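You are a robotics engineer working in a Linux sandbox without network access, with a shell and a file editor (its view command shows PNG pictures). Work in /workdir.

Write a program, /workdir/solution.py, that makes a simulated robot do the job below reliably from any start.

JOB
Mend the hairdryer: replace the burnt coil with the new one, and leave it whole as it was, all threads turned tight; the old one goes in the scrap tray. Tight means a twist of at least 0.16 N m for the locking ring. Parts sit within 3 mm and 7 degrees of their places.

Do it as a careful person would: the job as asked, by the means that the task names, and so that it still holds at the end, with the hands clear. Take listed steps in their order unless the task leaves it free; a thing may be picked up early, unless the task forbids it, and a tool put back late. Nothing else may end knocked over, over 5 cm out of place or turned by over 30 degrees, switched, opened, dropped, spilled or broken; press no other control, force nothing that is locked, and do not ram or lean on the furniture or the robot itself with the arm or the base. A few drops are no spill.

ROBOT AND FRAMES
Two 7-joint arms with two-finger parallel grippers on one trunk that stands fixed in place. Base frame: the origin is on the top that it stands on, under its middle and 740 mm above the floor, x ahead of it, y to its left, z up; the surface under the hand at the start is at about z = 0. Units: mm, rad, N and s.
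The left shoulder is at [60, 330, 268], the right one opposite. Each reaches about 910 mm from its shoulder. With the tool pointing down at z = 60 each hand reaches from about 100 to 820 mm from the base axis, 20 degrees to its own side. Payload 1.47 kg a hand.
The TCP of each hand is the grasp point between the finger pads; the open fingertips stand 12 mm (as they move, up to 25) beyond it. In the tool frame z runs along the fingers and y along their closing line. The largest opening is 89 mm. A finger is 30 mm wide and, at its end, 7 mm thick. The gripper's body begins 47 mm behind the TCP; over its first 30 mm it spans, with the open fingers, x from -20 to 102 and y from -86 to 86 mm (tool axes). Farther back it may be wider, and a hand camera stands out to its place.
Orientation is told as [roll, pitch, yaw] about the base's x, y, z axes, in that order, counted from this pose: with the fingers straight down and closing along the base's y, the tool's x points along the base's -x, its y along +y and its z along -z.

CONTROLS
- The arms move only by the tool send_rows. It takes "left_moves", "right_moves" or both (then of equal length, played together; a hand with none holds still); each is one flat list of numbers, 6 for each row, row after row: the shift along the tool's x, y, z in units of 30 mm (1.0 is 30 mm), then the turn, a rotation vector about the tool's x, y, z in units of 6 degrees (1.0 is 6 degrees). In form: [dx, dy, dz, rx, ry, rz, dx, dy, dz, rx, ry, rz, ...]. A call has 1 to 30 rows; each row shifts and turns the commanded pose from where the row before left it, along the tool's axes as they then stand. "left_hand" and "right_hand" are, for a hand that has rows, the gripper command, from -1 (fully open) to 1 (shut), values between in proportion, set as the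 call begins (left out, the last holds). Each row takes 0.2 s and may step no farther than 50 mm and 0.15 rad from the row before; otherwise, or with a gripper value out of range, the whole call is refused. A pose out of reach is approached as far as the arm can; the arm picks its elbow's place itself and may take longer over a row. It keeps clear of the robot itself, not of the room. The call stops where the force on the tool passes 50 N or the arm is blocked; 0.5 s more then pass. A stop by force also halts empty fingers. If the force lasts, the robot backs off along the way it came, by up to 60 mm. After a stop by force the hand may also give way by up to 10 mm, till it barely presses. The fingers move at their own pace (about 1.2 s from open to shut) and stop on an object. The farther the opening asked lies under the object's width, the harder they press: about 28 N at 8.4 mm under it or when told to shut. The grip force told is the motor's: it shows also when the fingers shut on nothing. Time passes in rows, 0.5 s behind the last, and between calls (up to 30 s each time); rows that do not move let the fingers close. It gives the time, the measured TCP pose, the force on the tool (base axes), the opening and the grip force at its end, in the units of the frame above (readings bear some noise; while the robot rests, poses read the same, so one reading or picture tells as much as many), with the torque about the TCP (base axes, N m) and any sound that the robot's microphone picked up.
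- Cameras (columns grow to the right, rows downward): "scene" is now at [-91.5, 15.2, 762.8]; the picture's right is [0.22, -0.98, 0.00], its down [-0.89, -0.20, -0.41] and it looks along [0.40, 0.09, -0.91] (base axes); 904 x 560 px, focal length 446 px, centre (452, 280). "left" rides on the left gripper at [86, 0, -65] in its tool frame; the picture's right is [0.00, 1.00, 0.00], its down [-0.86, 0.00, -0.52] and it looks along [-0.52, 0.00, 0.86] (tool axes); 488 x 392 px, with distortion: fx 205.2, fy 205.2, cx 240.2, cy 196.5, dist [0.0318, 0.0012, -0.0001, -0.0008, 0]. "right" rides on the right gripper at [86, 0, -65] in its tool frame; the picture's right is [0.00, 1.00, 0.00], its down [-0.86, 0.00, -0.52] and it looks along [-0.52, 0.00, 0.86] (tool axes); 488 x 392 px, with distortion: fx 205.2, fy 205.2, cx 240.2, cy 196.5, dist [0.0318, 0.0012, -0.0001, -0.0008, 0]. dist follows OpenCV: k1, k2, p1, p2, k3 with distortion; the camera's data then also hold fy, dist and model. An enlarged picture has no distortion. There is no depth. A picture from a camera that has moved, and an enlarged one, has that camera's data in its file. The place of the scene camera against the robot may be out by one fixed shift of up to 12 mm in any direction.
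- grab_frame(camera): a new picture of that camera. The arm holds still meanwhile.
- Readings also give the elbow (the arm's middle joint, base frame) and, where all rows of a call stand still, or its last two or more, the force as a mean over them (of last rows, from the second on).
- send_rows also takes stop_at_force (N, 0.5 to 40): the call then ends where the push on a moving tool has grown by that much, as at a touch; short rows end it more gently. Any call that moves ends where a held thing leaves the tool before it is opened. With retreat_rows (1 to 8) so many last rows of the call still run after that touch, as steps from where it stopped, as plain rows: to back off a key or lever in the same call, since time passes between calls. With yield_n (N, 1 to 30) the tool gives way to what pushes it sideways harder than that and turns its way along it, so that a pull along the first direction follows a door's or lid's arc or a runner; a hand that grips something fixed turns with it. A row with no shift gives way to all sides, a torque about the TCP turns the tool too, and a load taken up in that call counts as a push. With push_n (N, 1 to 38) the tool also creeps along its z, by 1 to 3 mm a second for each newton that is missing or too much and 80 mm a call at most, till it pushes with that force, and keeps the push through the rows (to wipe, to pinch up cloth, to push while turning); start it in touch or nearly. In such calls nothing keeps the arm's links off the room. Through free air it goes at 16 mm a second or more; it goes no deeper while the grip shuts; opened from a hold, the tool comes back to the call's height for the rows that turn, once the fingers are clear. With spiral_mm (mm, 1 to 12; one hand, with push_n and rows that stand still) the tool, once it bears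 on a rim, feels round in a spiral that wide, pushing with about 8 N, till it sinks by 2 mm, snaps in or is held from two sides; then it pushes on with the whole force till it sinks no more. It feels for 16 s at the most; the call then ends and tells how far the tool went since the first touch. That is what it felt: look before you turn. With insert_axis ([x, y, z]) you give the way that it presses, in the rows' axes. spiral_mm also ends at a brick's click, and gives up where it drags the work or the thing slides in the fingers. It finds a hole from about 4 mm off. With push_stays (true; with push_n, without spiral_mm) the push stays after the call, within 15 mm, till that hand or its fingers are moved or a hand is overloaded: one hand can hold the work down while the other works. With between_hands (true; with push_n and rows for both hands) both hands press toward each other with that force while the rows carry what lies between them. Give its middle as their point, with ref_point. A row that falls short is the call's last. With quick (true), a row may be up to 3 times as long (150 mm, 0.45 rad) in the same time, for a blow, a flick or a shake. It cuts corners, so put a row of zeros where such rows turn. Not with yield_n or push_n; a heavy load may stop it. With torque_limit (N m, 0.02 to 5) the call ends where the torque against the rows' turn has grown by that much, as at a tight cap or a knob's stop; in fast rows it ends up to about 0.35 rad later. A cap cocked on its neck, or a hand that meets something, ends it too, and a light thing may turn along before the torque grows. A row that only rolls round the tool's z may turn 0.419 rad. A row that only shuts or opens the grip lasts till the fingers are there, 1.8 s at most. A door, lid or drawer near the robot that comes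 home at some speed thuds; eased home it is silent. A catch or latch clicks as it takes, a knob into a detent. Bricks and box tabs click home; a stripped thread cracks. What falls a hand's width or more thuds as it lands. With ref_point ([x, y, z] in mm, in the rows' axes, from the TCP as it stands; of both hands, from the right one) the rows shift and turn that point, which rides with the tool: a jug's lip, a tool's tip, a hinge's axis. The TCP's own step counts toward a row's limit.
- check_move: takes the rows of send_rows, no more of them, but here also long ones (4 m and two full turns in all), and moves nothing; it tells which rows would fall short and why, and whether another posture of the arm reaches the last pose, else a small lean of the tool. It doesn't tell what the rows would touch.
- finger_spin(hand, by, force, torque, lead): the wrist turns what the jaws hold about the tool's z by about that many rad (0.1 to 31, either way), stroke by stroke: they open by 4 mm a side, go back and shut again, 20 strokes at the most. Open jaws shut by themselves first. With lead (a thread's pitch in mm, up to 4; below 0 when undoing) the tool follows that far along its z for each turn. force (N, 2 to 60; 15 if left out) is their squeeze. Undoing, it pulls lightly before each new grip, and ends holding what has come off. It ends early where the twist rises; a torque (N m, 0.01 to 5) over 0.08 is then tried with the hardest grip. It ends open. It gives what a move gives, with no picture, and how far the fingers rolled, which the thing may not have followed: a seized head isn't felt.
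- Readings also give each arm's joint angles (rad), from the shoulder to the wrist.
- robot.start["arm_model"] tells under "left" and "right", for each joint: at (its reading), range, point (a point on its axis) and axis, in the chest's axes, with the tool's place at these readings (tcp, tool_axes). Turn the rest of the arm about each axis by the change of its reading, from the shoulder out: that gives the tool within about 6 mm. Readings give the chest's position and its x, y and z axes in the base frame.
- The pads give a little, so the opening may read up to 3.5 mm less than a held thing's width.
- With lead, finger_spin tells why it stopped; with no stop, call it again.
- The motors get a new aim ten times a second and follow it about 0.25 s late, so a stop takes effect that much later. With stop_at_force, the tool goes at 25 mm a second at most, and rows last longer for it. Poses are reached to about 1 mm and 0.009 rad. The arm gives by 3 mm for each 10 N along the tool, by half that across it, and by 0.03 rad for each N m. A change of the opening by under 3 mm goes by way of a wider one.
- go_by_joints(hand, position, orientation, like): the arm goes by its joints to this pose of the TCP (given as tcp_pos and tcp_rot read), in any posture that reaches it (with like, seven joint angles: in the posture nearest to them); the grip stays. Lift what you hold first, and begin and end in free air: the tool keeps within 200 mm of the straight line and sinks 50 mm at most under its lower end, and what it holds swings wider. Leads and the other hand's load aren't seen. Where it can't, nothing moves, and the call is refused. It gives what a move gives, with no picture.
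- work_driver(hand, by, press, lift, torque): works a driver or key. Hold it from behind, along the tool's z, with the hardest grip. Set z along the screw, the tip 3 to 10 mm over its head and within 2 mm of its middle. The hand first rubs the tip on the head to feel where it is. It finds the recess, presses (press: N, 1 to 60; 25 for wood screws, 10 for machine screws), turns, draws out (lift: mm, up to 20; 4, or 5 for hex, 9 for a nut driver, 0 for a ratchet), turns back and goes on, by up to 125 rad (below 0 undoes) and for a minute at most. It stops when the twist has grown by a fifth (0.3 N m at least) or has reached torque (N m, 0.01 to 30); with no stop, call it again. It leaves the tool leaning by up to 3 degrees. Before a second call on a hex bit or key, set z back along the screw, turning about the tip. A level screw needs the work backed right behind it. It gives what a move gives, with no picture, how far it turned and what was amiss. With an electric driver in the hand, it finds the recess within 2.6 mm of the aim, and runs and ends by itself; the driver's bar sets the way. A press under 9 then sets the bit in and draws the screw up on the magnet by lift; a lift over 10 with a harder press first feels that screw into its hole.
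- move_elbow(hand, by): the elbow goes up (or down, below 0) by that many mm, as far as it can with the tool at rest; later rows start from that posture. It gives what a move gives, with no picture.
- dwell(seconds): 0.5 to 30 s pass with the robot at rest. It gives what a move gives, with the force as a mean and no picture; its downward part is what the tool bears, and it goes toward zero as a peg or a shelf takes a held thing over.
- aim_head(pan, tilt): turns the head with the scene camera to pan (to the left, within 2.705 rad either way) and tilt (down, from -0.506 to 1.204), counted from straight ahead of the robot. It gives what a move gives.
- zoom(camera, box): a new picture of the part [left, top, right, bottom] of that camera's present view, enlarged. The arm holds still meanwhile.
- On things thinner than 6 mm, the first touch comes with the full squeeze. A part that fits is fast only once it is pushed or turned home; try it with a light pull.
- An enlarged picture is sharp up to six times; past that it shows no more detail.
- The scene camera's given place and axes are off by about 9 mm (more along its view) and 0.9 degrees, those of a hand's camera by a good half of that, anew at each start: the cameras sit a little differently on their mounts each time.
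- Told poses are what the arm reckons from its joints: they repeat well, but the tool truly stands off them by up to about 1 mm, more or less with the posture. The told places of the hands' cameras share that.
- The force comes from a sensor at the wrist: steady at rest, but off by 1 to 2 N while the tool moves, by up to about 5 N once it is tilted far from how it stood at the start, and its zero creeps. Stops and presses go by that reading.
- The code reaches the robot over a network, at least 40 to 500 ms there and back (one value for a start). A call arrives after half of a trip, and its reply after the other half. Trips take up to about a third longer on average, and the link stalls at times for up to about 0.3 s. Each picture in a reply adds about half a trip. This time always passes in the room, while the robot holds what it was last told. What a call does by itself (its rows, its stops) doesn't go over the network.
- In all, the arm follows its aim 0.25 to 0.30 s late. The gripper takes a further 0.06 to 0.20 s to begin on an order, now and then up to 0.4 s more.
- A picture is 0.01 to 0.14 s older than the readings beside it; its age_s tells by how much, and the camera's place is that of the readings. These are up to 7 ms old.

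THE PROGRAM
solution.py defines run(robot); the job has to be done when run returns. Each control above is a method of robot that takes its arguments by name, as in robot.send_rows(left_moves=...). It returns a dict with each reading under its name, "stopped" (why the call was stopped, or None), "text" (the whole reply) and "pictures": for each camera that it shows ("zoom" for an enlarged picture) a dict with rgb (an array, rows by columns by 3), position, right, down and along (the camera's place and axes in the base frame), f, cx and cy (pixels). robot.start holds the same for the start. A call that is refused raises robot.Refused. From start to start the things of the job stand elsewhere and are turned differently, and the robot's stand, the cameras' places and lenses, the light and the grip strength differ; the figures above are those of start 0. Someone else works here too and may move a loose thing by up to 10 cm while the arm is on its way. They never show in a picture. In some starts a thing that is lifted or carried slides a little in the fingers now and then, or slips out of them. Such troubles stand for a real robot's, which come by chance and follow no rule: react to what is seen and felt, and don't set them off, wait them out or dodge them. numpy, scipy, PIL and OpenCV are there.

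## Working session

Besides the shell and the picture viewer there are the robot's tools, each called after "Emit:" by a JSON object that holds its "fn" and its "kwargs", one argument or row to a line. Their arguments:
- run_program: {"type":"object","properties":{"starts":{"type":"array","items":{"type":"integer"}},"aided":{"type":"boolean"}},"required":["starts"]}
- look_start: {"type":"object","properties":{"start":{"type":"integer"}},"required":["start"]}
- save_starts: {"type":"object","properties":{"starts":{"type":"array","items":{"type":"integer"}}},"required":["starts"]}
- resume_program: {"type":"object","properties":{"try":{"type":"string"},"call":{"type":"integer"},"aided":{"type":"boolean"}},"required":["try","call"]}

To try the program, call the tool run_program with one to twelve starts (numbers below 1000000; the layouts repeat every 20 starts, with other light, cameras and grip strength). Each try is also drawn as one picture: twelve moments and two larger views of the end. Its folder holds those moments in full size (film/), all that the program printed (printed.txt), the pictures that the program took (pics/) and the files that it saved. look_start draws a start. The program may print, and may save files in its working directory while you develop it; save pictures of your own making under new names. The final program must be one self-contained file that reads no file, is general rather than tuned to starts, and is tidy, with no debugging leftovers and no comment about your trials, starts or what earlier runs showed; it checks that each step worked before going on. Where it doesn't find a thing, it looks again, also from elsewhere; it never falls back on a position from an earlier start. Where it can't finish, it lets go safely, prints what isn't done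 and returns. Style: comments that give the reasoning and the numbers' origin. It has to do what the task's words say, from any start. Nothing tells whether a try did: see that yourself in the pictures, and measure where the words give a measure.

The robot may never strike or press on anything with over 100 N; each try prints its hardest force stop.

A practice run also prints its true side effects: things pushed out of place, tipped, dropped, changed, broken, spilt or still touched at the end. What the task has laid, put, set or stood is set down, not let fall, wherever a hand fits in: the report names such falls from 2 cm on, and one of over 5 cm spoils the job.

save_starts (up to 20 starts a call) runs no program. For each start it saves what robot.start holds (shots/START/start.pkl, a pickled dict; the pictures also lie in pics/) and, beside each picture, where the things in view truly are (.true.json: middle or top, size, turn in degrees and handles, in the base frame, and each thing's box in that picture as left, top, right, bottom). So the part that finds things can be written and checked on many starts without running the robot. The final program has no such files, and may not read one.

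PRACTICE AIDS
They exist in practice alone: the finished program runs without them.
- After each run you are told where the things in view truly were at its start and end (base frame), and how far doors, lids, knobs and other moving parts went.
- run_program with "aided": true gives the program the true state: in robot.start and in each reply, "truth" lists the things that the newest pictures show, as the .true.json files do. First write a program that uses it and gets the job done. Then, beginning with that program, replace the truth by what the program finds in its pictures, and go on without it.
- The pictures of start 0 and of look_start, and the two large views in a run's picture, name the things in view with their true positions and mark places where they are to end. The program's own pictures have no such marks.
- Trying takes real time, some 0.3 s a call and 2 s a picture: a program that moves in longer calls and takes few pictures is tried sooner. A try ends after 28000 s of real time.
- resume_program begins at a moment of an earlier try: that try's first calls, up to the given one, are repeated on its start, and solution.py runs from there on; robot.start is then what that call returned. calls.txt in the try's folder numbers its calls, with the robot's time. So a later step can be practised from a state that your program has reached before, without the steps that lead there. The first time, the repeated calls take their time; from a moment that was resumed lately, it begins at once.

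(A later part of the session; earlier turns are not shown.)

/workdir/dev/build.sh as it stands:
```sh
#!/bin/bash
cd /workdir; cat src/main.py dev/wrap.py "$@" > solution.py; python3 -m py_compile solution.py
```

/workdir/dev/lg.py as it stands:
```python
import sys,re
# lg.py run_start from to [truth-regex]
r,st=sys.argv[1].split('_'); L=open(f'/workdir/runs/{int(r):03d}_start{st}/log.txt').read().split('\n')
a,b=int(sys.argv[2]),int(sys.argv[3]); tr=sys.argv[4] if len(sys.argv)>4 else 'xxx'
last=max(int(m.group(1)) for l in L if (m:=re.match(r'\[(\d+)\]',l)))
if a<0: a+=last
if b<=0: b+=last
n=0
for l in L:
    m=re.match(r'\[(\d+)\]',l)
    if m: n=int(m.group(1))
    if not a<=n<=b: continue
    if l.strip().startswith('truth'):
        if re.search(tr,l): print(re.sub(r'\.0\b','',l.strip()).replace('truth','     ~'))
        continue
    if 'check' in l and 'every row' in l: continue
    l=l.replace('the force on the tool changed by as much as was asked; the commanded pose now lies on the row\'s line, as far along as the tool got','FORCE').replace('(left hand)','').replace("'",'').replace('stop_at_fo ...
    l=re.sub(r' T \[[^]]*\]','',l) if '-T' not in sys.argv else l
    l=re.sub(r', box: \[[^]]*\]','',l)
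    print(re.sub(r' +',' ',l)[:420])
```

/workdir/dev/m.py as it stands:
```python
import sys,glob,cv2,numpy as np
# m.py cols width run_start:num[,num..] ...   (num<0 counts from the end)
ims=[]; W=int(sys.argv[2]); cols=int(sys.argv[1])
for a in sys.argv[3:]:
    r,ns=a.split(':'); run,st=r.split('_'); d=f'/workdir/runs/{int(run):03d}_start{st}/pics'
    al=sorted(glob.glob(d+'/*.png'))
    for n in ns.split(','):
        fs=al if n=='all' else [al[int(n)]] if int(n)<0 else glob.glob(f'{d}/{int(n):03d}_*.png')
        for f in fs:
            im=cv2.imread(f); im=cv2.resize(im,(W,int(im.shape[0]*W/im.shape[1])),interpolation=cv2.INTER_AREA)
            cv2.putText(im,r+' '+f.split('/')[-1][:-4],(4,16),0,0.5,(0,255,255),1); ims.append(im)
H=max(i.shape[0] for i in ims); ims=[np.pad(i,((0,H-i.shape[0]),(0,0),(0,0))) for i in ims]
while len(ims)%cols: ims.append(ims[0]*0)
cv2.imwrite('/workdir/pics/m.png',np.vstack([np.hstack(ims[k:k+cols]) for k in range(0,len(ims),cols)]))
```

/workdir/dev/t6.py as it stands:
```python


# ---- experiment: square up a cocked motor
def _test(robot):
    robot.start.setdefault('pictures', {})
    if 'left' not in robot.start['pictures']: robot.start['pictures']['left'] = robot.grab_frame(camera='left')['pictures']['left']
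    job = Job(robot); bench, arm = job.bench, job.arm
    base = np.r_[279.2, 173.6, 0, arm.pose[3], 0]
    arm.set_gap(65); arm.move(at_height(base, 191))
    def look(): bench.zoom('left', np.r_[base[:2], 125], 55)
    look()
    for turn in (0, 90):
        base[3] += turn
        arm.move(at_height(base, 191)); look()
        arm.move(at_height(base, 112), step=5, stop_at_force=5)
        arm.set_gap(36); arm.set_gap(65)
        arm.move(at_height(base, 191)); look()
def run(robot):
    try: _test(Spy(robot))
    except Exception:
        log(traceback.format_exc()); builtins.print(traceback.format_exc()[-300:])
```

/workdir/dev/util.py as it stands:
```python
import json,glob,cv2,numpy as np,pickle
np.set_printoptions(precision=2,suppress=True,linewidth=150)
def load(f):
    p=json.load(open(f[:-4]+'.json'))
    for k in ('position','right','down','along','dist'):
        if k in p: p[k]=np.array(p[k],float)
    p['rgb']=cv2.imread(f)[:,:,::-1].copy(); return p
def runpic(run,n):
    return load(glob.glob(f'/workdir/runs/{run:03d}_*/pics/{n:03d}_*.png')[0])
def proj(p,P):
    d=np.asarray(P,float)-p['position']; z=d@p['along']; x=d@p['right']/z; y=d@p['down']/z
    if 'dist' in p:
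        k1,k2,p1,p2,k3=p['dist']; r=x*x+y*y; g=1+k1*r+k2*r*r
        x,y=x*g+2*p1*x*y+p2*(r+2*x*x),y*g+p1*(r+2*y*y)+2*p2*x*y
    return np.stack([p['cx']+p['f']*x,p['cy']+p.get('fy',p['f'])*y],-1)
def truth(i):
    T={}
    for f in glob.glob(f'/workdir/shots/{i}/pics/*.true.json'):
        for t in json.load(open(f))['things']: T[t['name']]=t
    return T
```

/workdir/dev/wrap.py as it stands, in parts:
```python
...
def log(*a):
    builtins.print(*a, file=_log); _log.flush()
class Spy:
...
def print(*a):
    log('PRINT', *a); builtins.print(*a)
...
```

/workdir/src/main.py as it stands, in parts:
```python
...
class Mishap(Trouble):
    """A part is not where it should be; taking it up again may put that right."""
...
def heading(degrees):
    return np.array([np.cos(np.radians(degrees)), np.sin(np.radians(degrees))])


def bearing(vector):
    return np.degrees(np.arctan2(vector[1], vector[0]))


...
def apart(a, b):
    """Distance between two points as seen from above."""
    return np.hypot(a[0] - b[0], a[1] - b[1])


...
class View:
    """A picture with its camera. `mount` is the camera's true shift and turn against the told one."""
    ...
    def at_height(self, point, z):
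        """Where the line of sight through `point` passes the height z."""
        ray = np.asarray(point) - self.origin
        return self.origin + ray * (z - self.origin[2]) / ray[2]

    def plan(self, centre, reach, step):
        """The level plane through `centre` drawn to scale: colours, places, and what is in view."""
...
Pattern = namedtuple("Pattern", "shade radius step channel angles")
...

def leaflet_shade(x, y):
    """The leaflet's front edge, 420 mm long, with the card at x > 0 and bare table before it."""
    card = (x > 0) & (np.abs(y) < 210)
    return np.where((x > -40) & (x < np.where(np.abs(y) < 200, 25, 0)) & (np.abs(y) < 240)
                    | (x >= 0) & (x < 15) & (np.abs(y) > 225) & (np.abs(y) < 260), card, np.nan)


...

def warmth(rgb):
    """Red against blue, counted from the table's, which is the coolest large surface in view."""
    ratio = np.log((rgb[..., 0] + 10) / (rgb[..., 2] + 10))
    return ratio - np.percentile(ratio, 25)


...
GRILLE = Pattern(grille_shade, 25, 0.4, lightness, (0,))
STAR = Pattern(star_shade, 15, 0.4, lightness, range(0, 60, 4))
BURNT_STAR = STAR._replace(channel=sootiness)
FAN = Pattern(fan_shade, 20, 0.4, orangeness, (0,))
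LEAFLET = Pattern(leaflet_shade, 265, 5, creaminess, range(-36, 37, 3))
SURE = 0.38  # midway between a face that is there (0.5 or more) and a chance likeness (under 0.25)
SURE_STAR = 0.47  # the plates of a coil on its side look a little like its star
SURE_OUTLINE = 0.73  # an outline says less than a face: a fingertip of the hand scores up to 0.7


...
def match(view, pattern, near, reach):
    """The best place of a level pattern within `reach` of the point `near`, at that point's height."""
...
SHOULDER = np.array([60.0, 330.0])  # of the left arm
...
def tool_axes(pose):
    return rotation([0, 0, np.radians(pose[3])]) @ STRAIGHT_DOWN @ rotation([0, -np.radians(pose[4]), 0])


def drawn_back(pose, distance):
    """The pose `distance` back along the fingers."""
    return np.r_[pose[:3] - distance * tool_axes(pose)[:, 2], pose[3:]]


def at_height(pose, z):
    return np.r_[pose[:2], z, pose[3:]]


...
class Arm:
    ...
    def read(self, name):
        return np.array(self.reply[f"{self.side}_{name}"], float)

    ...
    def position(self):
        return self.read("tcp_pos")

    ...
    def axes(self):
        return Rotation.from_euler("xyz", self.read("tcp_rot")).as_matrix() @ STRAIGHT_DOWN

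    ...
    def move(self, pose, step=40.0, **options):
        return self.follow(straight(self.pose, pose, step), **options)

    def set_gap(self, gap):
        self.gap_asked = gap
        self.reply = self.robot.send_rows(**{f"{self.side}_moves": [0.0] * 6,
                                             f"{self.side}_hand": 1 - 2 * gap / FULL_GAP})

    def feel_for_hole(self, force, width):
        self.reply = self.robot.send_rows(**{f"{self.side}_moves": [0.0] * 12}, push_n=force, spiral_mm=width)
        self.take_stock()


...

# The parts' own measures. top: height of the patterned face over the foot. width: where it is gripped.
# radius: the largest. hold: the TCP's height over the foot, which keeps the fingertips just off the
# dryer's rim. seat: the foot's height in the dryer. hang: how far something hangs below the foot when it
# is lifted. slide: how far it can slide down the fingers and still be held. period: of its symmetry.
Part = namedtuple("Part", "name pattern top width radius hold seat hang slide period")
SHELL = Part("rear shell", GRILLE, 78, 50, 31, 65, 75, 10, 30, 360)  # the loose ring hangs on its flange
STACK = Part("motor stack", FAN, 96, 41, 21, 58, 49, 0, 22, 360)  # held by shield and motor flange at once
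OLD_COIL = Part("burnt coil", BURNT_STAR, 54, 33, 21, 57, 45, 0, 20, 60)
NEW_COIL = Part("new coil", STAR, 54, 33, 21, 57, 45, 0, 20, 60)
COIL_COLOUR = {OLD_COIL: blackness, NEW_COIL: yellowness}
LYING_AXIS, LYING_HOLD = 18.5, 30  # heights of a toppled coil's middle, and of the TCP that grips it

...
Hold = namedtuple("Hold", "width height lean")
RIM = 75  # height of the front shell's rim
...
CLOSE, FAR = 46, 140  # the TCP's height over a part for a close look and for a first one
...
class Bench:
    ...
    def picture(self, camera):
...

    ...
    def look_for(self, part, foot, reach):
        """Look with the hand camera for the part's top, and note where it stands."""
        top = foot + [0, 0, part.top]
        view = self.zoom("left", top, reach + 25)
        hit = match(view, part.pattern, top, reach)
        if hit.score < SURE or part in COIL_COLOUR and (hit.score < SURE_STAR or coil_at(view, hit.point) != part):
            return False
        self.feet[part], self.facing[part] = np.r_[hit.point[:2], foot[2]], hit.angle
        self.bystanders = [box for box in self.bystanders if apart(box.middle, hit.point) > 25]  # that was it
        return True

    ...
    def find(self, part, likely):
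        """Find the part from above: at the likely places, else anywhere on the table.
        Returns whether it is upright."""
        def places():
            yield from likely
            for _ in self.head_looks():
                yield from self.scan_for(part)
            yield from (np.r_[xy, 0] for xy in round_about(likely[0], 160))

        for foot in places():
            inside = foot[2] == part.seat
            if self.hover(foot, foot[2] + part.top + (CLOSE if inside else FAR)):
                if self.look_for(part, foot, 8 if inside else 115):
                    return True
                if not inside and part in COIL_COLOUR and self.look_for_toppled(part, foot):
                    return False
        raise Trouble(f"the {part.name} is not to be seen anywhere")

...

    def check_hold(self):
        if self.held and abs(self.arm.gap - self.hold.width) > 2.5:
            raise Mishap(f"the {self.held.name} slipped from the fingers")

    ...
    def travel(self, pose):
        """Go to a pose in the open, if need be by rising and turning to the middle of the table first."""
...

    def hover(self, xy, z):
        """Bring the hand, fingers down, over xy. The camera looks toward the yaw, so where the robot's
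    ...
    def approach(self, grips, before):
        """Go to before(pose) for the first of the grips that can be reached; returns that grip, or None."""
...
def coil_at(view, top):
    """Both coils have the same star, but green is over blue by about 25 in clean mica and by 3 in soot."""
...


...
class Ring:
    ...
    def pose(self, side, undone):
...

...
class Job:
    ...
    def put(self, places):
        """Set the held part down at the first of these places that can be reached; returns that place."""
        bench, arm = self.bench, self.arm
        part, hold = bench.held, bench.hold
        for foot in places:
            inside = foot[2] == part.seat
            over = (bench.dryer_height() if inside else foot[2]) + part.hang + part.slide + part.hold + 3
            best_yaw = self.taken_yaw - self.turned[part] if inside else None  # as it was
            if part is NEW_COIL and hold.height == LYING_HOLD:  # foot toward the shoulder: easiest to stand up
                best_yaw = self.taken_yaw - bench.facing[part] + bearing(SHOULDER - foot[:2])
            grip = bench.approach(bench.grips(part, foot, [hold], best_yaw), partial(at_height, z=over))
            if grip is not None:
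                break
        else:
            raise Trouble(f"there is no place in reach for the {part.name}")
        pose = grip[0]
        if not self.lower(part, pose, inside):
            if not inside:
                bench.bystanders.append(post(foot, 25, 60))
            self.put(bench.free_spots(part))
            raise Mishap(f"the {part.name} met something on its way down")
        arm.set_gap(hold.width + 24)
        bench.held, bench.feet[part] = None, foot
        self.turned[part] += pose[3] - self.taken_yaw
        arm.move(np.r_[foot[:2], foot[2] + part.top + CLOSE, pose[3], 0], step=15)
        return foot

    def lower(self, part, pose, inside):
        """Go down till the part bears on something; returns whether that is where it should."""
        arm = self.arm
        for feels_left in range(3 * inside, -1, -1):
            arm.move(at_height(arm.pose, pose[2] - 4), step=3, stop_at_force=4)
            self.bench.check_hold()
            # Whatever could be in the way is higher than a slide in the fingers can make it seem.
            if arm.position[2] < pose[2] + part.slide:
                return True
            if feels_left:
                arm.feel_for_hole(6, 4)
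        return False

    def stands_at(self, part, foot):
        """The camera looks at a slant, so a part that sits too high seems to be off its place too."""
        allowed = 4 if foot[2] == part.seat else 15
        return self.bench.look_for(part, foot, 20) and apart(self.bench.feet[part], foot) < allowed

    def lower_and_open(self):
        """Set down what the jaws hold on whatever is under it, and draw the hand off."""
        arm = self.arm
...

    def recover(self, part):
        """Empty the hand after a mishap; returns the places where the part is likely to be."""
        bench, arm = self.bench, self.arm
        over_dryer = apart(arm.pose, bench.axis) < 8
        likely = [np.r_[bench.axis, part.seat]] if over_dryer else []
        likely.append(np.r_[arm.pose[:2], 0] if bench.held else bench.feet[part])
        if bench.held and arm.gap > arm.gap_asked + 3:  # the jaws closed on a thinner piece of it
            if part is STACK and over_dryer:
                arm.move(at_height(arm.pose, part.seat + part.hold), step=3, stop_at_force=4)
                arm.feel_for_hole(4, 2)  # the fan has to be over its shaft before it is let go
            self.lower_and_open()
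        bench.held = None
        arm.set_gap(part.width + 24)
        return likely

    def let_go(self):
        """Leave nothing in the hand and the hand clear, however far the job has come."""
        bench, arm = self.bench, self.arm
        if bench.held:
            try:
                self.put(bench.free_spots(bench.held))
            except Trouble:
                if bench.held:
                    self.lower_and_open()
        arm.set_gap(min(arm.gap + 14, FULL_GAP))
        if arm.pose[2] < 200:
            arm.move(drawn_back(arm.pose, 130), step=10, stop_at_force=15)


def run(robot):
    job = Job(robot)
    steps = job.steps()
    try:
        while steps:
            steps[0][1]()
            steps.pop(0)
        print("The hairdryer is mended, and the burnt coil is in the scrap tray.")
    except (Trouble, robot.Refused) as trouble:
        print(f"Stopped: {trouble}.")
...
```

View /workdir/pics/m.png

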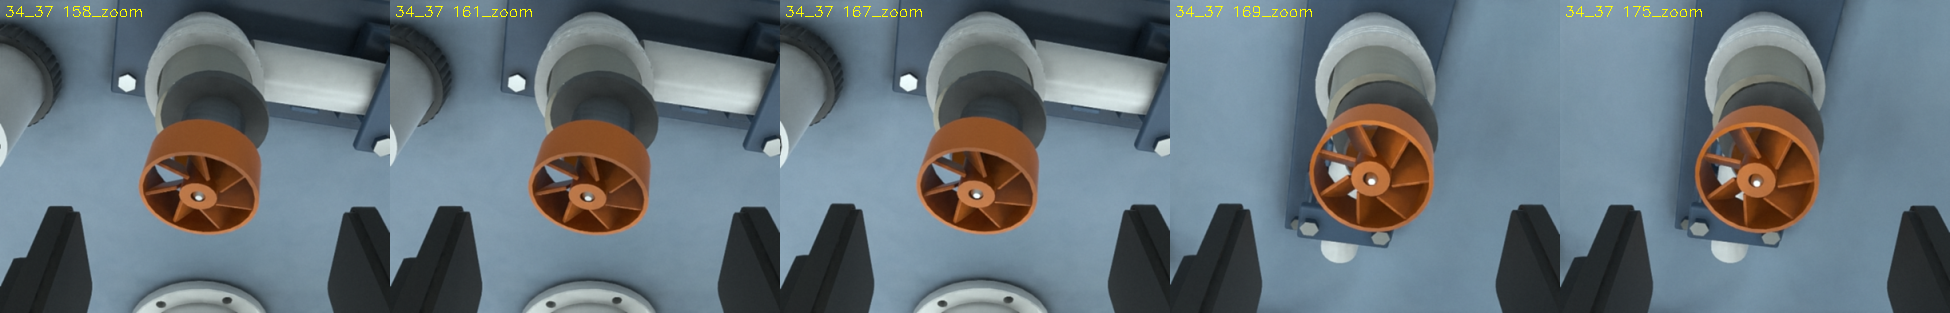

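```bash
cd /workdir && python3 - <<'E'
s=open('dev/t6.py').read()
s=s.replace("for turn in (0, 90):","for turn in (0, 90, -90, 90):").replace("at_height(base, 112)","at_height(base, 147)").replace("arm.set_gap(36)","arm.set_gap(30)").replace("arm.move(at_height(base, 191)); look()\n        arm.move(at_height(base, 147)","arm.move(at_height(base, 191))\n        arm.move(at_height(base, 147)")
open('dev/t6.py','w').write(s)
E
dev/build.sh dev/t6.py
```

```text
(no output)
```

Emit:
{"fn": "resume_program", "kwargs": {
  "try": "032_start37",
  "call": 127,
  "aided": true
}}

```text
start 37: the program ran to its end; ended at 252 s after 28 calls; force stops 0; side effects: none; picture: runs/035_start37/film.png
truly, at the start (base frame, mm): coil middle [26.0, 135.0, 27.0], turned 143.0 degrees; rear shell middle [279.0, 173.0, 114.0], turned -135.0 degrees; locking ring middle [279.0, 173.0, 74.0], turned -135.0 degrees; scrap top [60.0, -145.0, 4.0], turned -135.0 degrees; leaflet middle [538.0, 17.0, 133.0], turned -136.0 degrees; jam pot middle [315.0, 477.0, 18.0], turned -149.0 degrees
truly, at the end (base frame, mm): coil middle [26.0, 135.0, 27.0], turned 143.0 degrees; heat shield middle [279.0, 173.0, 77.0], turned -144.0 degrees; fan motor middle [280.0, 172.0, 125.0], turned -143.0 degrees; fan wheel middle [279.0, 175.0, 139.0], turned -179.0 degrees; rear shell middle [329.0, 283.0, 39.0], turned -95.0 degrees; locking ring middle [329.0, 282.0, 9.0], turned -93.0 degrees; burnt coil middle [280.0, 172.0, 72.0], turned -134.0 degrees; scrap top [60.0, -145.0, 4.0], turned -135.0 degrees; leaflet middle [538.0, 17.0, 133.0], turned -136.0 degrees; jam pot middle [315.0, 477.0, 18.0], turned -149.0 degrees; scrap tray middle [60.0, -145.0,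 15.0], turned -135.0 degrees
```

```bash
cd /workdir && python3 dev/lg.py 035_37 0 100 'heat|fan' | cut -c1-170; python3 dev/m.py 5 390 35_37:-5,-4,-3,-2,-1
```

```text
[1] grab_frame _test {left}
     ~ heat shield [279, 173, 77] [41, 41, 55] yaw -144 tilt 0 [49, 104]
     ~ fan motor [280, 172, 125] [41, 41, 46] yaw -144 tilt 13 [97, 154]
     ~ fan wheel [279, 176, 139] [38, 37, 15] yaw -179 tilt 13 [127, 151]
[2] _test/set_gap n=1 {g: -0.46} t=213.9 [279.5 173.7 178.6] [ 0. 0. 144.6] F [0.0, 0.1, 0.3] gap 65.1 0.0 
[3] _test n=1 t=214.7 [278.9 174.2 191.7] [ 0. 0. 144.5] F [0.3, -0.4, 0.5] gap 65.1 0.0 
[4] zoom _test/look/zoom {left}
     ~ heat shield [279, 173, 77] [41, 41, 55] yaw -144 tilt 0 [49, 104]
     ~ fan motor [280, 172, 125] [41, 41, 46] yaw -144 tilt 13 [97, 154]
     ~ fan wheel [279, 176, 139] [38, 37, 15] yaw -179 tilt 13 [127, 151]
[5] _test n=1 t=215.7 [279.1 173.1 191.3] [ 0. 0. 144.5] F [0.2, 0.1, 0.3] gap 65.1 0.0 
[6] _test n=9 {saf: 5} t=218.2 [279. 173.5 146.4] [ 0. -0.1 144.6] F [0.0, -0.1, 0.6] gap 65.1 0.1 
[7] _test/set_gap n=1 {g: 0.33} t=220.3 [279. 173.6 146.4] [ 0.1 -0.1 144.6] F [0.1, -0.1, 0.5] gap 37.5 16.5 
[8] _test/set_gap n=1 {g: -0.46} t=221.8 [279. 173.5 146.4] [ 0. -0.1 144.6] F [0.1, -0.2, 0.6] gap 64.8 0.0 
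[9] _test n=2 t=222.8 [279.1 174.3 190.7] [ 0.1 0. 144.6] F [0.2, 0.1, 0.3] gap 64.8 0.0 
[10] zoom _test/look/zoom {left}
     ~ heat shield [279, 173, 77] [41, 41, 55] yaw -144 tilt 0 [49, 104]
     ~ fan motor [279, 172, 125] [41, 41, 46] yaw -143 tilt 13 [97, 154]
     ~ fan wheel [278, 176, 139] [38, 37, 15] yaw -180 tilt 13 [127, 152]
[11] _test n=12 t=226.0 [278.9 173.2 190.8] [ 0. 0.1 -125.5] F [0.2, 0.1, 0.6] gap 64.8 0.0 
[12] _test n=9 {saf: 5} t=228.4 [279.2 173.3 146.8] [ -0.1 0.1 -125.5] F [0.2, 0.0, 0.4] gap 64.8 0.1 
[13] _test/set_gap n=1 {g: 0.33} t=229.9 [279.3 173.6 146.8] [ -0.1 0.1 -125.5] F [-0.1, 0.1, 0.4] gap 39.7 24.5 
[14] _test/set_gap n=1 {g: -0.46} t=231.3 [279.3 173.6 146.7] [ -0.1 0.1 -125.5] F [0.0, 0.0, 0.4] gap 65.1 0.1 
[15] _test n=2 t=232.3 [279. 173.6 191. ] [ 0.1 0.1 -125.4] F [0.1, 0.0, 0.4] gap 65.1 0.0 
[16] zoom _test/look/zoom {left}
     ~ heat shield [279, 173, 77] [41, 41, 55] yaw -144 tilt 0 [49, 104]
     ~ fan motor [280, 172, 125] [41, 41, 46] yaw -144 tilt 13 [97, 154]
     ~ fan wheel [279, 175, 139] [38, 37, 15] yaw -180 tilt 13 [127, 152]
[17] _test n=12 t=235.5 [279.2 173.9 190.8] [ 0.1 -0.1 144.5] F [0.1, 0.3, 0.3] gap 65.1 0.1 
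[18] _test n=9 {saf: 5} t=238.0 [279.2 173.3 146.6] [ 0.1 -0.2 144.7] F [-0.2, 0.3, 0.1] gap 65.1 0.0 
[19] _test/set_gap n=1 {g: 0.33} t=239.9 [279.2 173.3 146.6] [ 0.1 -0.1 144.7] F [-0.2, 0.3, 0.5] gap 37.5 17.0 
[20] _test/set_gap n=1 {g: -0.46} t=241.4 [279.2 173.3 146.6] [ 0.1 -0.1 144.7] F [-0.2, 0.3, 0.5] gap 64.8 0.0 
[21] _test n=2 t=242.4 [278.8 173.8 190.9] [ 0. 0.2 144.7] F [0.1, 0.0, 0.2] gap 64.8 0.0 
[22] zoom _test/look/zoom {left}
     ~ heat shield [279, 173, 77] [41, 41, 55] yaw -144 tilt 0 [49, 104]
     ~ fan motor [279, 172, 125] [41, 41, 46] yaw -143 tilt 13 [97, 154]
     ~ fan wheel [279, 175, 139] [38, 37, 15] yaw -180 tilt 13 [127, 151]
[23] _test n=12 t=245.6 [279.4 173.4 191.1] [ -0.1 0.2 -125.4] F [-0.4, 0.6, 0.0] gap 64.8 0.0 
[24] _test n=9 {saf: 5} t=248.1 [279.3 173.2 147. ] [ 0.1 -0.1 -125.4] F [0.2, 0.4, 0.4] gap 64.8 0.0 
[25] _test/set_gap n=1 {g: 0.33} t=249.7 [279.3 173.2 147.1] [ 0.2 -0.1 -125.4] F [0.0, 0.5, 0.7] gap 39.7 24.3 
[26] _test/set_gap n=1 {g: -0.46} t=250.9 [279.3 173.1 147.1] [ 0.2 -0.1 -125.4] F [0.2, 0.4, 0.3] gap 65.1 0.0 
[27] _test n=2 t=252.0 [279.1 173.5 191.4] [ 0.3 -0.1 -125.3] F [0.1, 0.3, 0.5] gap 65.1 0.2 
[28] zoom _test/look/zoom {left}
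     ~ heat shield [279, 173, 77] [41, 41, 55] yaw -144 tilt 0 [49, 104]
     ~ fan motor [280, 172, 125] [41, 41, 46] yaw -143 tilt 13 [97, 154]
     ~ fan wheel [279, 175, 139] [38, 37, 15] yaw -179 tilt 13 [127, 151]
```

View /workdir/pics/m.png

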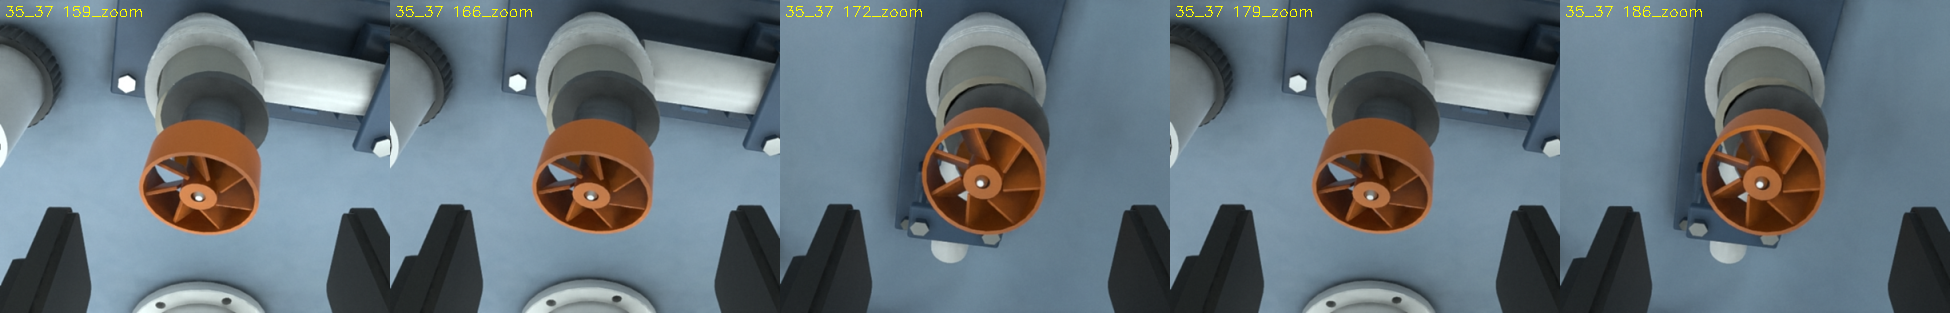

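```bash
cd /workdir && cat > dev/t6.py <<'E'


# ---- experiment: square up a cocked motor
def _test(robot):
    robot.start.setdefault('pictures', {})
    if 'left' not in robot.start['pictures']: robot.start['pictures']['left'] = robot.grab_frame(camera='left')['pictures']['left']
    job = Job(robot); bench, arm = job.bench, job.arm
    base = np.r_[279.2, 173.6, 0, arm.pose[3], 0]
    arm.set_gap(65); arm.move(at_height(base, 120), step=10)
    def look(): bench.picture('left')
    look()
    for turn in (0, 90, -90):
        base[3] += turn
        arm.move(at_height(base, 120))
        arm.move(at_height(base, 96), step=2, stop_at_force=4); look()
        arm.set_gap(33); look(); arm.set_gap(65)
        arm.move(at_height(base, 120)); look()
def run(robot):
    try: _test(Spy(robot))
    except Exception:
        log(traceback.format_exc()); builtins.print(traceback.format_exc()[-300:])
E
dev/build.sh dev/t6.py
```

```text
(no output)
```

Emit:
{"fn": "resume_program", "kwargs": {
  "try": "032_start37",
  "call": 127,
  "aided": true
}}

```text
start 37: the program ran to its end; ended at 248 s after 28 calls; force stops 0; side effects: none; picture: runs/036_start37/film.png
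truly, at the start (base frame, mm): coil middle [26.0, 135.0, 27.0], turned 143.0 degrees; rear shell middle [279.0, 173.0, 114.0], turned -135.0 degrees; locking ring middle [279.0, 173.0, 74.0], turned -135.0 degrees; scrap top [60.0, -145.0, 4.0], turned -135.0 degrees; leaflet middle [538.0, 17.0, 133.0], turned -136.0 degrees; jam pot middle [315.0, 477.0, 18.0], turned -149.0 degrees
truly, at the end (base frame, mm): coil middle [26.0, 135.0, 27.0], turned 143.0 degrees; heat shield middle [279.0, 174.0, 77.0], turned -140.0 degrees; fan motor middle [279.0, 173.0, 123.0], turned -139.0 degrees; fan wheel middle [278.0, 173.0, 138.0], turned -180.0 degrees; rear shell middle [329.0, 283.0, 39.0], turned -95.0 degrees; locking ring middle [329.0, 282.0, 9.0], turned -93.0 degrees; scrap top [60.0, -145.0, 4.0], turned -135.0 degrees; leaflet middle [538.0, 17.0, 133.0], turned -136.0 degrees; jam pot middle [315.0, 477.0, 18.0], turned -149.0 degrees; scrap tray middle [60.0, -145.0, 15.0], turned -135.0 degrees
```

```bash
cd /workdir && python3 dev/lg.py 036_37 0 100 'motor' | cut -c1-170; python3 dev/m.py 5 390 36_37:-10,-9,-8,-7,-6,-5,-4,-3,-2,-1
```

```text
[1] grab_frame _test {left}
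     ~ fan motor [280, 172, 125] [41, 41, 46] yaw -144 tilt 13 [97, 154]
[2] _test/set_gap n=1 {g: -0.46} t=213.9 [279.5 173.7 178.6] [ 0. 0. 144.6] F [-0.1, 0.2, 0.2] gap 65.1 0.0 
[3] _test n=6 t=215.7 [278.8 174. 120.7] [ 0. -0.1 144.6] F [0.0, 0.1, 0.4] gap 65.1 0.0 
[4] grab_frame _test/look/picture {left}
     ~ fan motor [280, 172, 125] [41, 41, 46] yaw -144 tilt 13 [97, 154]
[5] _test n=1 t=216.7 [278.7 173.9 119.3] [ 0. 0. 144.6] F [-0.1, -0.1, 0.4] gap 65.1 0.0 
[6] _test n=12 {saf: 4} t=219.5 [280. 172.4 103.9] [ 0. 0. 144.6] F [0.1, -0.1, 1.4] gap 65.1 0.1 STOP stopped in row 11 : FORCE 
[7] grab_frame _test/look/picture {left}
     ~ fan motor [280, 173, 125] [41, 41, 46] yaw -143 tilt 13 [97, 154]
[8] _test/set_gap n=1 {g: 0.26} t=225.3 [278.8 173.2 104.6] [ -0.1 -0.1 144.5] F [0.0, 0.6, 2.8] gap 41.9 21.1 
[9] grab_frame _test/look/picture {left}
     ~ fan motor [280, 174, 125] [41, 41, 46] yaw -142 tilt 12 [97, 154]
[10] _test/set_gap n=1 {g: -0.46} t=226.7 [278.7 173. 103.6] [ -0.1 -0.1 144.5] F [0.4, -0.1, 0.8] gap 64.8 0.0 
[11] _test n=1 t=227.5 [277.8 174.1 119.4] [ -0.1 -0.1 144.5] F [0.2, 0.1, 0.2] gap 64.8 0.0 
[12] grab_frame _test/look/picture {left}
     ~ fan motor [280, 174, 125] [41, 41, 46] yaw -141 tilt 11 [97, 153]
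[13] _test n=12 t=230.7 [278.6 174. 119.7] [ -0.1 -0.1 -125.3] F [0.3, 0.2, 0.4] gap 64.8 0.1 
[14] _test n=12 {saf: 4} t=233.5 [279.9 173.5 103.5] [ 0. -0.1 -125.5] F [0.1, -0.1, 1.8] gap 64.8 0.1 STOP stopped in row 11 : FORCE 
[15] grab_frame _test/look/picture {left}
     ~ fan motor [280, 174, 125] [41, 41, 46] yaw -140 tilt 11 [97, 153]
[16] _test/set_gap n=1 {g: 0.26} t=235.1 [279.2 173.5 103.9] [ 0. -0.2 -125.5] F [0.1, -1.1, 2.5] gap 40.0 17.8 
[17] grab_frame _test/look/picture {left}
     ~ fan motor [279, 175, 126] [41, 41, 46] yaw -140 tilt 8 [99, 153]
[18] _test/set_gap n=1 {g: -0.46} t=236.5 [279.1 173.6 102.9] [ 0. -0.2 -125.5] F [0.2, 0.2, 0.2] gap 65.1 0.1 
[19] _test n=1 t=237.3 [277.9 174. 119.4] [ 0. -0.2 -125.5] F [0.0, 0.2, 0.5] gap 65.1 0.0 
[20] grab_frame _test/look/picture {left}
     ~ fan motor [280, 174, 125] [41, 41, 46] yaw -139 tilt 8 [99, 151]
[21] _test n=12 t=240.5 [279.2 173.7 120.2] [ -0.1 0.2 144.5] F [-0.1, 0.2, 0.4] gap 65.1 0.2 
[22] _test n=12 {saf: 4} t=243.3 [279.5 173.6 103. ] [ -0.1 0.2 144.6] F [-0.5, -0.3, 2.0] gap 65.1 0.0 STOP stopped in row 11 : FORCE 
[23] grab_frame _test/look/picture {left}
     ~ fan motor [280, 174, 125] [41, 41, 46] yaw -139 tilt 8 [99, 151]
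[24] _test/set_gap n=1 {g: 0.26} t=244.9 [279.4 173.7 103.1] [ -0.2 0.2 144.7] F [-0.2, 0.2, 1.0] gap 40.0 16.7 
[25] grab_frame _test/look/picture {left}
     ~ fan motor [279, 174, 123] [41, 41, 46] yaw -139 tilt 0 [100, 146]
[26] _test/set_gap n=1 {g: -0.46} t=246.5 [278.7 173.6 102.8] [ -0.2 0.2 144.7] F [0.1, 0.4, 0.4] gap 65.1 0.1 
[27] _test n=1 t=247.4 [278.2 173.9 119.5] [ 0.2 -0.1 144.7] F [-0.2, 0.3, -0.2] gap 65.1 0.0 
[28] grab_frame _test/look/picture {left}
     ~ fan motor [279, 173, 123] [41, 41, 46] yaw -139 tilt 0 [100, 146]
```

View /workdir/pics/m.png

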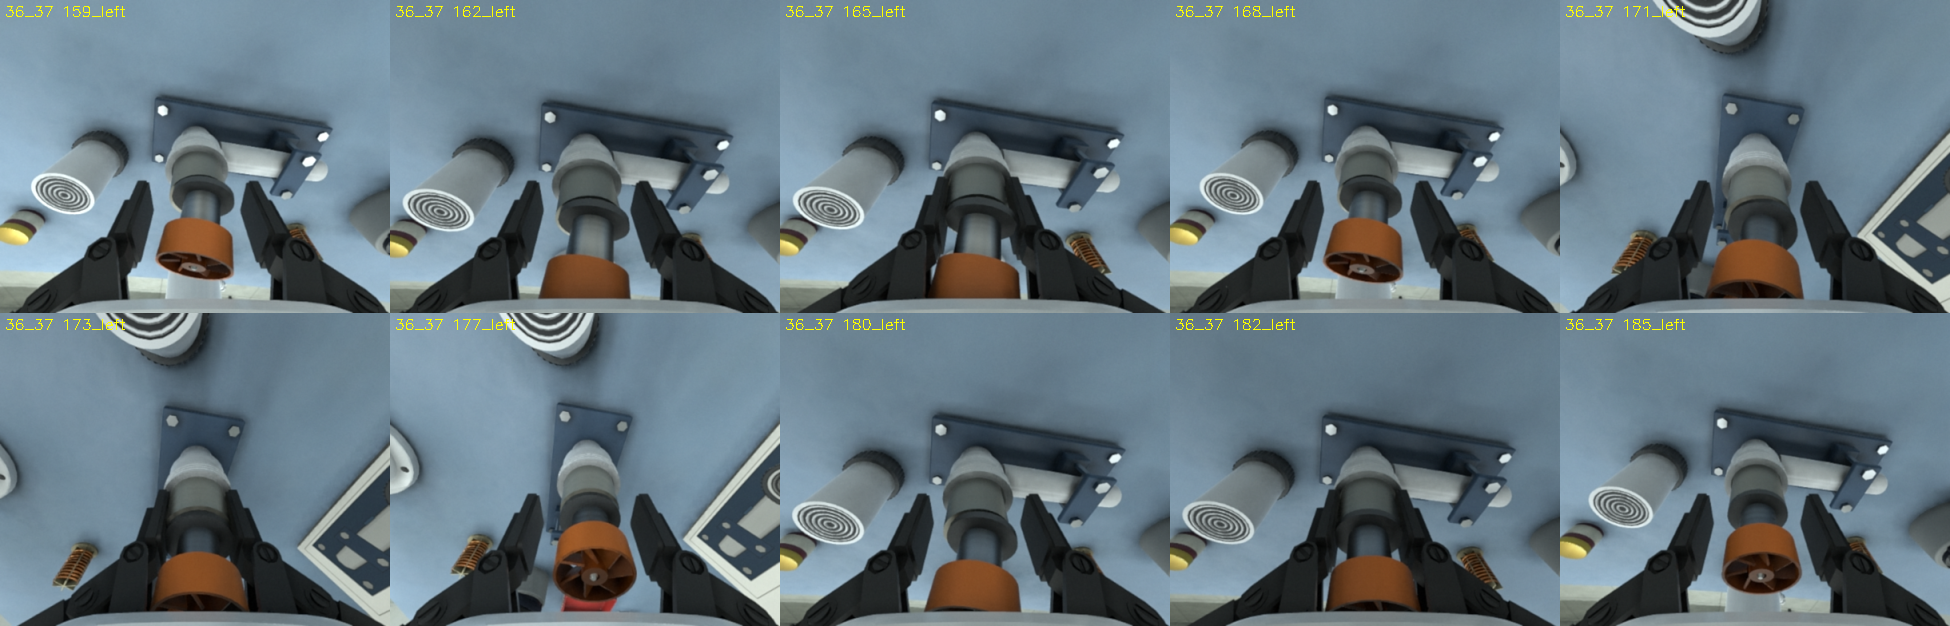

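```bash
cd /workdir && cat > dev/e2.py <<'E'
import sys; sys.path[:0]=['/workdir/dev','/workdir/src']
from util import *
from main import *
def mouth_shade(x, y):
    r = np.hypot(x, y)
    return np.where((r > 13) & (r < 24), (r > 17.2) & (r < 20.5), np.nan)
for ch in (lightness, warmth):
  MOUTH=Pattern(mouth_shade,24,0.5,ch,(0,))
  print(ch.__name__)
  for n in (239,249,269,279,289,295,297,299,301):
    v=View(load(f'runs/033_start46/pics/{n}_left.png'),np.zeros(6))
    a=match(v,MOUTH,np.array([353,342,55.]),115); b=match(v,MOUTH,np.array([421.5,244,104.]),8)
    print(n, round(a.score,2),a.point, '| dryer w/o shield',round(b.score,2),b.point)
  import glob
  # false positives over all FAR zooms of a few runs
  best=[]
  for f in sorted(glob.glob('runs/032_start[24]*/pics/*_zoom.png')):
    p=load(f); v=View(p,np.zeros(6))
    c=v.at_height(v.origin+v.axes@np.r_[(v.size/2-v.centre)/v.focal,1],55)
    best.append((round(match(v,MOUTH,c,115).score,2),f))
  print(sorted(best)[::-1][:8])
E
python3 dev/e2.py
```

```text
lightness
239 0.21 [399.61 242.9   55.  ] | dryer w/o shield 0.11 [419.02 239.95 104.  ]
249 0.19 [413.81 262.26  55.  ] | dryer w/o shield 0.11 [415.46 236.5  104.  ]
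269 0.49 [350.74 336.17  55.  ] | dryer w/o shield 0.06 [413.47 246.41 104.  ]
279 0.47 [350.47 335.91  55.  ] | dryer w/o shield 0.06 [414.2  245.77 104.  ]
289 0.21 [337.31 313.28  55.  ] | dryer w/o shield 0.07 [413.  240.7 104. ]
295 0.65 [348.99 336.57  55.  ] | dryer w/o shield 0.07 [418.87 250.07 104.  ]
297 0.67 [348.82 335.03  55.  ] | dryer w/o shield 0.07 [416.94 241.45 104.  ]
299 0.33 [349.38 337.    55.  ] | dryer w/o shield 0.15 [417.98 252.39 104.  ]
301 0.6 [348.15 335.37  55.  ] | dryer w/o shield 0.12 [428.84 236.61 104.  ]
[(0.69, 'runs/032_start24/pics/334_zoom.png'), (0.49, 'runs/032_start40/pics/015_zoom.png'), (0.37, 'runs/032_start4/pics/118_zoom.png'), (0.37, 'runs/032_start4/pics/113_zoom.png'), (0.36, 'runs/032_start4/pics/252_zoom.png'), (0.36, 'runs/032_start2/pics/127_zoom.png'), (0.36, 'runs/032_start2/pics/122_zoom.png'), (0.36, 'runs/032_start2/pics/022_zoom.png')]
warmth
239 0.25 [446.07 366.66  55.  ] | dryer w/o shield 0.16 [419.04 240.89 104.  ]
249 0.26 [260.96 227.48  55.  ] | dryer w/o shield 0.07 [421.34 236.14 104.  ]
269 0.43 [350.63 335.82  55.  ] | dryer w/o shield 0.08 [421.63 235.5  104.  ]
279 0.42 [350.44 335.78  55.  ] | dryer w/o shield 0.08 [421.84 235.5  104.  ]
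289 0.24 [349.77 334.1   55.  ] | dryer w/o shield 0.07 [422.37 235.5  104.  ]
295 0.55 [349.28 336.88  55.  ] | dryer w/o shield 0.05 [425.39 236.61 104.  ]
297 0.54 [349.19 335.29  55.  ] | dryer w/o shield 0.05 [422.18 252.5  104.  ]
299 0.33 [349.29 336.54  55.  ] | dryer w/o shield 0.06 [427.03 242.77 104.  ]
301 0.63 [348.4  335.41  55.  ] | dryer w/o shield 0.05 [418.12 251.1  104.  ]
[(0.44, 'runs/032_start40/pics/317_zoom.png'), (0.44, 'runs/032_start40/pics/109_zoom.png'), (0.44, 'runs/032_start40/pics/027_zoom.png'), (0.43, 'runs/032_start20/pics/292_zoom.png'), (0.43, 'runs/032_start20/pics/117_zoom.png'), (0.43, 'runs/032_start20/pics/026_zoom.png'), (0.4, 'runs/032_start46/pics/215_zoom.png'), (0.4, 'runs/032_start4/pics/209_zoom.png')]
```

```bash
cd /workdir && python3 - <<'E'
s=open('dev/e2.py').read()
s=s.replace("return np.where((r > 13) & (r < 24), (r > 17.2) & (r < 20.5), np.nan)","return np.select([r < 10, r < 17.2, r < 20.5, r < 24], [np.nan, 0, 1, 0.5], np.nan)").replace("(lightness, warmth)","(lightness,)")
open('dev/e2.py','w').write(s)
E
python3 dev/e2.py; python3 dev/m.py 3 400 32_24:334 32_40:15 32_4:118
```

```text
lightness
239 0.35 [434.95 300.09  55.  ] | dryer w/o shield 0.2 [418.87 239.64 104.  ]
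249 0.38 [355.79 345.27  55.  ] | dryer w/o shield 0.07 [417.09 235.5  104.  ]
269 0.72 [350.75 336.18  55.  ] | dryer w/o shield 0.15 [413.  252.5 104. ]
279 0.7 [350.48 335.88  55.  ] | dryer w/o shield 0.17 [413.16 252.5  104.  ]
289 0.44 [299.56 244.82  55.  ] | dryer w/o shield 0.2 [416.3 252.5 104. ]
295 0.89 [348.98 336.51  55.  ] | dryer w/o shield 0.17 [429.89 235.83 104.  ]
297 0.87 [348.79 334.94  55.  ] | dryer w/o shield 0.21 [415.94 251.78 104.  ]
299 0.52 [349.23 336.73  55.  ] | dryer w/o shield 0.17 [430.   239.13 104.  ]
301 0.78 [348.15 335.26  55.  ] | dryer w/o shield 0.11 [413.  252.5 104. ]
[(0.52, 'runs/032_start24/pics/235_zoom.png'), (0.51, 'runs/032_start40/pics/223_zoom.png'), (0.51, 'runs/032_start24/pics/210_zoom.png'), (0.49, 'runs/032_start46/pics/191_zoom.png'), (0.49, 'runs/032_start45/pics/228_zoom.png'), (0.49, 'runs/032_start40/pics/188_zoom.png'), (0.49, 'runs/032_start24/pics/164_zoom.png'), (0.48, 'runs/032_start40/pics/191_zoom.png')]
```

View /workdir/pics/m.png

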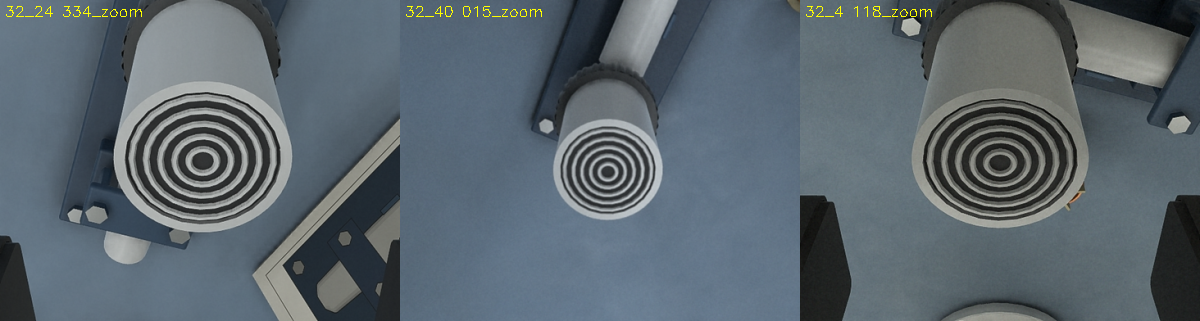

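```bash
cd /workdir && python3 - <<'E'
s=open('src/main.py').read()
def rep(a,b,n=1):
    global s
    assert s.count(a)==n,(s.count(a),a)
    s=s.replace(a,b)
rep('''def leaflet_shade(x, y):''','''def mouth_shade(x, y):
    """The heat shield without the motor: a light rim round a dark bore."""
    r = np.hypot(x, y)
    return np.select([r < 10, r < 17.2, r < 20.5, r < 24], [np.nan, 0, 1, 0.5], np.nan)


def leaflet_shade(x, y):''')
rep('''LEAFLET = Pattern(''','''MOUTH = Pattern(mouth_shade, 24, 0.5, lightness, (0,))
LEAFLET = Pattern(''')
rep('''SURE_STAR = 0.47  # the plates of a coil on its side look a little like its star
''','''SURE_STAR = 0.47  # the plates of a coil on its side look a little like its star
SURE_MOUTH = 0.68  # any dark spot looks half like a bore
''')
rep('''# The parts' own measures. top: height of the patterned face over the foot. width: where it is gripped.
# radius: the largest. hold: the TCP's height over the foot, which keeps the fingertips just off the
# dryer's rim. seat: the foot's height in the dryer. hang: how far something hangs below the foot when it
# is lifted. slide: how far it can slide down the fingers and still be held. period: of its symmetry.
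Part = namedtuple("Part", "name pattern top width radius hold seat hang slide period")
SHELL = Part("rear shell", GRILLE, 78, 50, 31, 65, 75, 10, 30, 360)  # the loose ring hangs on its flange
STACK = Part("motor stack", FAN, 96, 41, 21, 58, 49, 0, 22, 360)  # held by shield and motor flange at once
OLD_COIL = Part("burnt coil", BURNT_STAR, 54, 33, 21, 57, 45, 0, 20, 60)
NEW_COIL = Part("new coil", STAR, 54, 33, 21, 57, 45, 0, 20, 60)
''','''# The parts' own measures. top: height of the patterned face over the foot. width: where it is gripped.
# radius: the largest. hold: the TCP's height over the foot, as deep as the dryer's rim and the palm
# allow. seat: the foot's height in the dryer. hang: how far something hangs below the foot when it is
# lifted. slide: how far it can slide down the fingers and still be held. period: of its symmetry.
Part = namedtuple("Part", "name pattern sure top width radius hold seat hang slide period")
SHELL = Part("rear shell", GRILLE, SURE, 78, 50, 31, 65, 75, 10, 30, 360)  # the loose ring hangs on it
STACK = Part("motor stack", FAN, SURE, 96, 41, 21, 53, 49, 0, 24, 360)  # held by shield and motor at once
SHIELD = STACK._replace(name="heat shield", pattern=MOUTH, sure=SURE_MOUTH, top=55)
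OLD_COIL = Part("burnt coil", BURNT_STAR, SURE_STAR, 54, 33, 21, 57, 45, 0, 21, 60)
NEW_COIL = OLD_COIL._replace(name="new coil", pattern=STAR)
''')
rep('''LYING_AXIS, LYING_HOLD =''','''PALM_ON_STACK = 50.5  # the TCP's height over the stack's foot when the palm rests on the motor's shaft
LYING_AXIS, LYING_HOLD =''')
rep('''        if hit.score < SURE or part in COIL_COLOUR and (hit.score < SURE_STAR or coil_at(view, hit.point) != part):
''','''        if hit.score < part.sure or part in COIL_COLOUR and coil_at(view, hit.point) is not part:
''')
rep('''            if self.hover(foot, foot[2] + part.top + (CLOSE if inside else FAR)):
''','''            if self.hover(foot, foot[2] + part.top + (CLOSE if inside and not self.held else FAR)):
''')
rep('''        arm.set_gap(hold.width + 24)
        bench.held, bench.feet[part] = None, foot
''','''        if part is STACK and not self.has_shield(foot):
            raise Mishap("the heat shield has slid out from under the motor")
        arm.set_gap(hold.width + 24)
        bench.held, bench.feet[part] = None, foot
''')
rep('''            if arm.position[2] < pose[2] + part.slide:
''','''            if arm.position[2] < pose[2] + part.slide + (0 if inside else 4):
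''')
rep('''    def stands_at(self, part, foot):''','''    def has_shield(self, foot):
        """The shield stops the hand over the table, and in the dryer it hides the coil's copper."""
        if foot[2] != STACK.seat:
            return self.arm.position[2] > foot[2] + STACK.hold - 2.5
        side = np.r_[foot[:2] - STACK.radius * heading(self.arm.pose[3]), RIM + 14]  # toward the camera
        return np.median(redness(self.bench.picture("left").plan(side, 4, 0.5)[0])) < 0.2

    def stands_at(self, part, foot):''')
a=s.index('    def recover(self, part):'); b=s.index('    def let_go(self):')
s=s[:a]+'''    def recover(self, part):
        """Empty the hand after a mishap; returns the places where the part is likely to be."""
        bench, arm = self.bench, self.arm
        if bench.held is STACK and bench.is_holding():  # only the motor, then: it goes back on its shield
            bench.find(SHIELD, [bench.feet[STACK]])
            foot = bench.feet.pop(SHIELD)
            bench.travel(np.r_[foot[:2], foot[2] + STACK.top + CLOSE, arm.pose[3], 0])
        likely = [np.r_[bench.axis, part.seat]] if apart(arm.pose, bench.axis) < 8 else []
        likely.append(np.r_[arm.pose[:2], 0] if bench.held else bench.feet[part])
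        if bench.held and arm.gap > arm.gap_asked + 3:  # the jaws still hold a piece of it
            if part is STACK:  # the fan has to be over its shaft, or the motor over the bore
                arm.move(at_height(arm.pose, likely[0][2] + part.hold), step=3, stop_at_force=4)
                arm.feel_for_hole(4, 2)
            self.lower_and_open()
        bench.held = None
        arm.set_gap(part.width + 24)
        if part is STACK:
            self.square_up(likely[0])
        return likely

    def square_up(self, foot):
        """After a fall the motor may sit cocked in the shield's mouth. With the palm on the fan, closing
        the jaws from one side after another works it home; the palm then sinks 3 mm lower."""
        bench, arm = self.bench, self.arm
        bench.feet[STACK] = foot
        for twist in (135, 225, 165, 255, 105, 195) * 2:
            grips = bench.grips(STACK, foot, [Hold(STACK.width, PALM_ON_STACK, 0)],
                                bearing(foot[:2] - SHOULDER) + twist)
            grip = bench.approach(grips, partial(at_height, z=foot[2] + STACK.top + CLOSE))
            if grip is None:
                return
            arm.move(drawn_back(grip[0], -4), step=3, stop_at_force=5)
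            if not 1.5 < arm.position[2] - grip[0][2] < 12:
                return
            arm.set_gap(STACK.width - 8)
            arm.set_gap(STACK.width + 24)

'''+s[b:]
rep('''    def check_hold(self):
        if self.held and abs(self.arm.gap - self.hold.width) > 2.5:
''','''    def is_holding(self):
        return abs(self.arm.gap - self.hold.width) < 2.5

    def check_hold(self):
        if self.held and not self.is_holding():
''')
rep('''def warmth(rgb):''','''def redness(rgb):
    return np.log((rgb[..., 0] + 10) / (rgb[..., 1] + 10))


def warmth(rgb):''')
open('src/main.py','w').write(s)
E
python3 - <<'E'
import sys; sys.path[:0]=['/workdir/dev','/workdir/src']
from util import *
from main import *
# where is the camera in relation to the yaw?
print(tool_axes(np.array([0,0,0,0,0.]))@[86,0,-65])
E
```

```text
[-86.   0.  65.]
```

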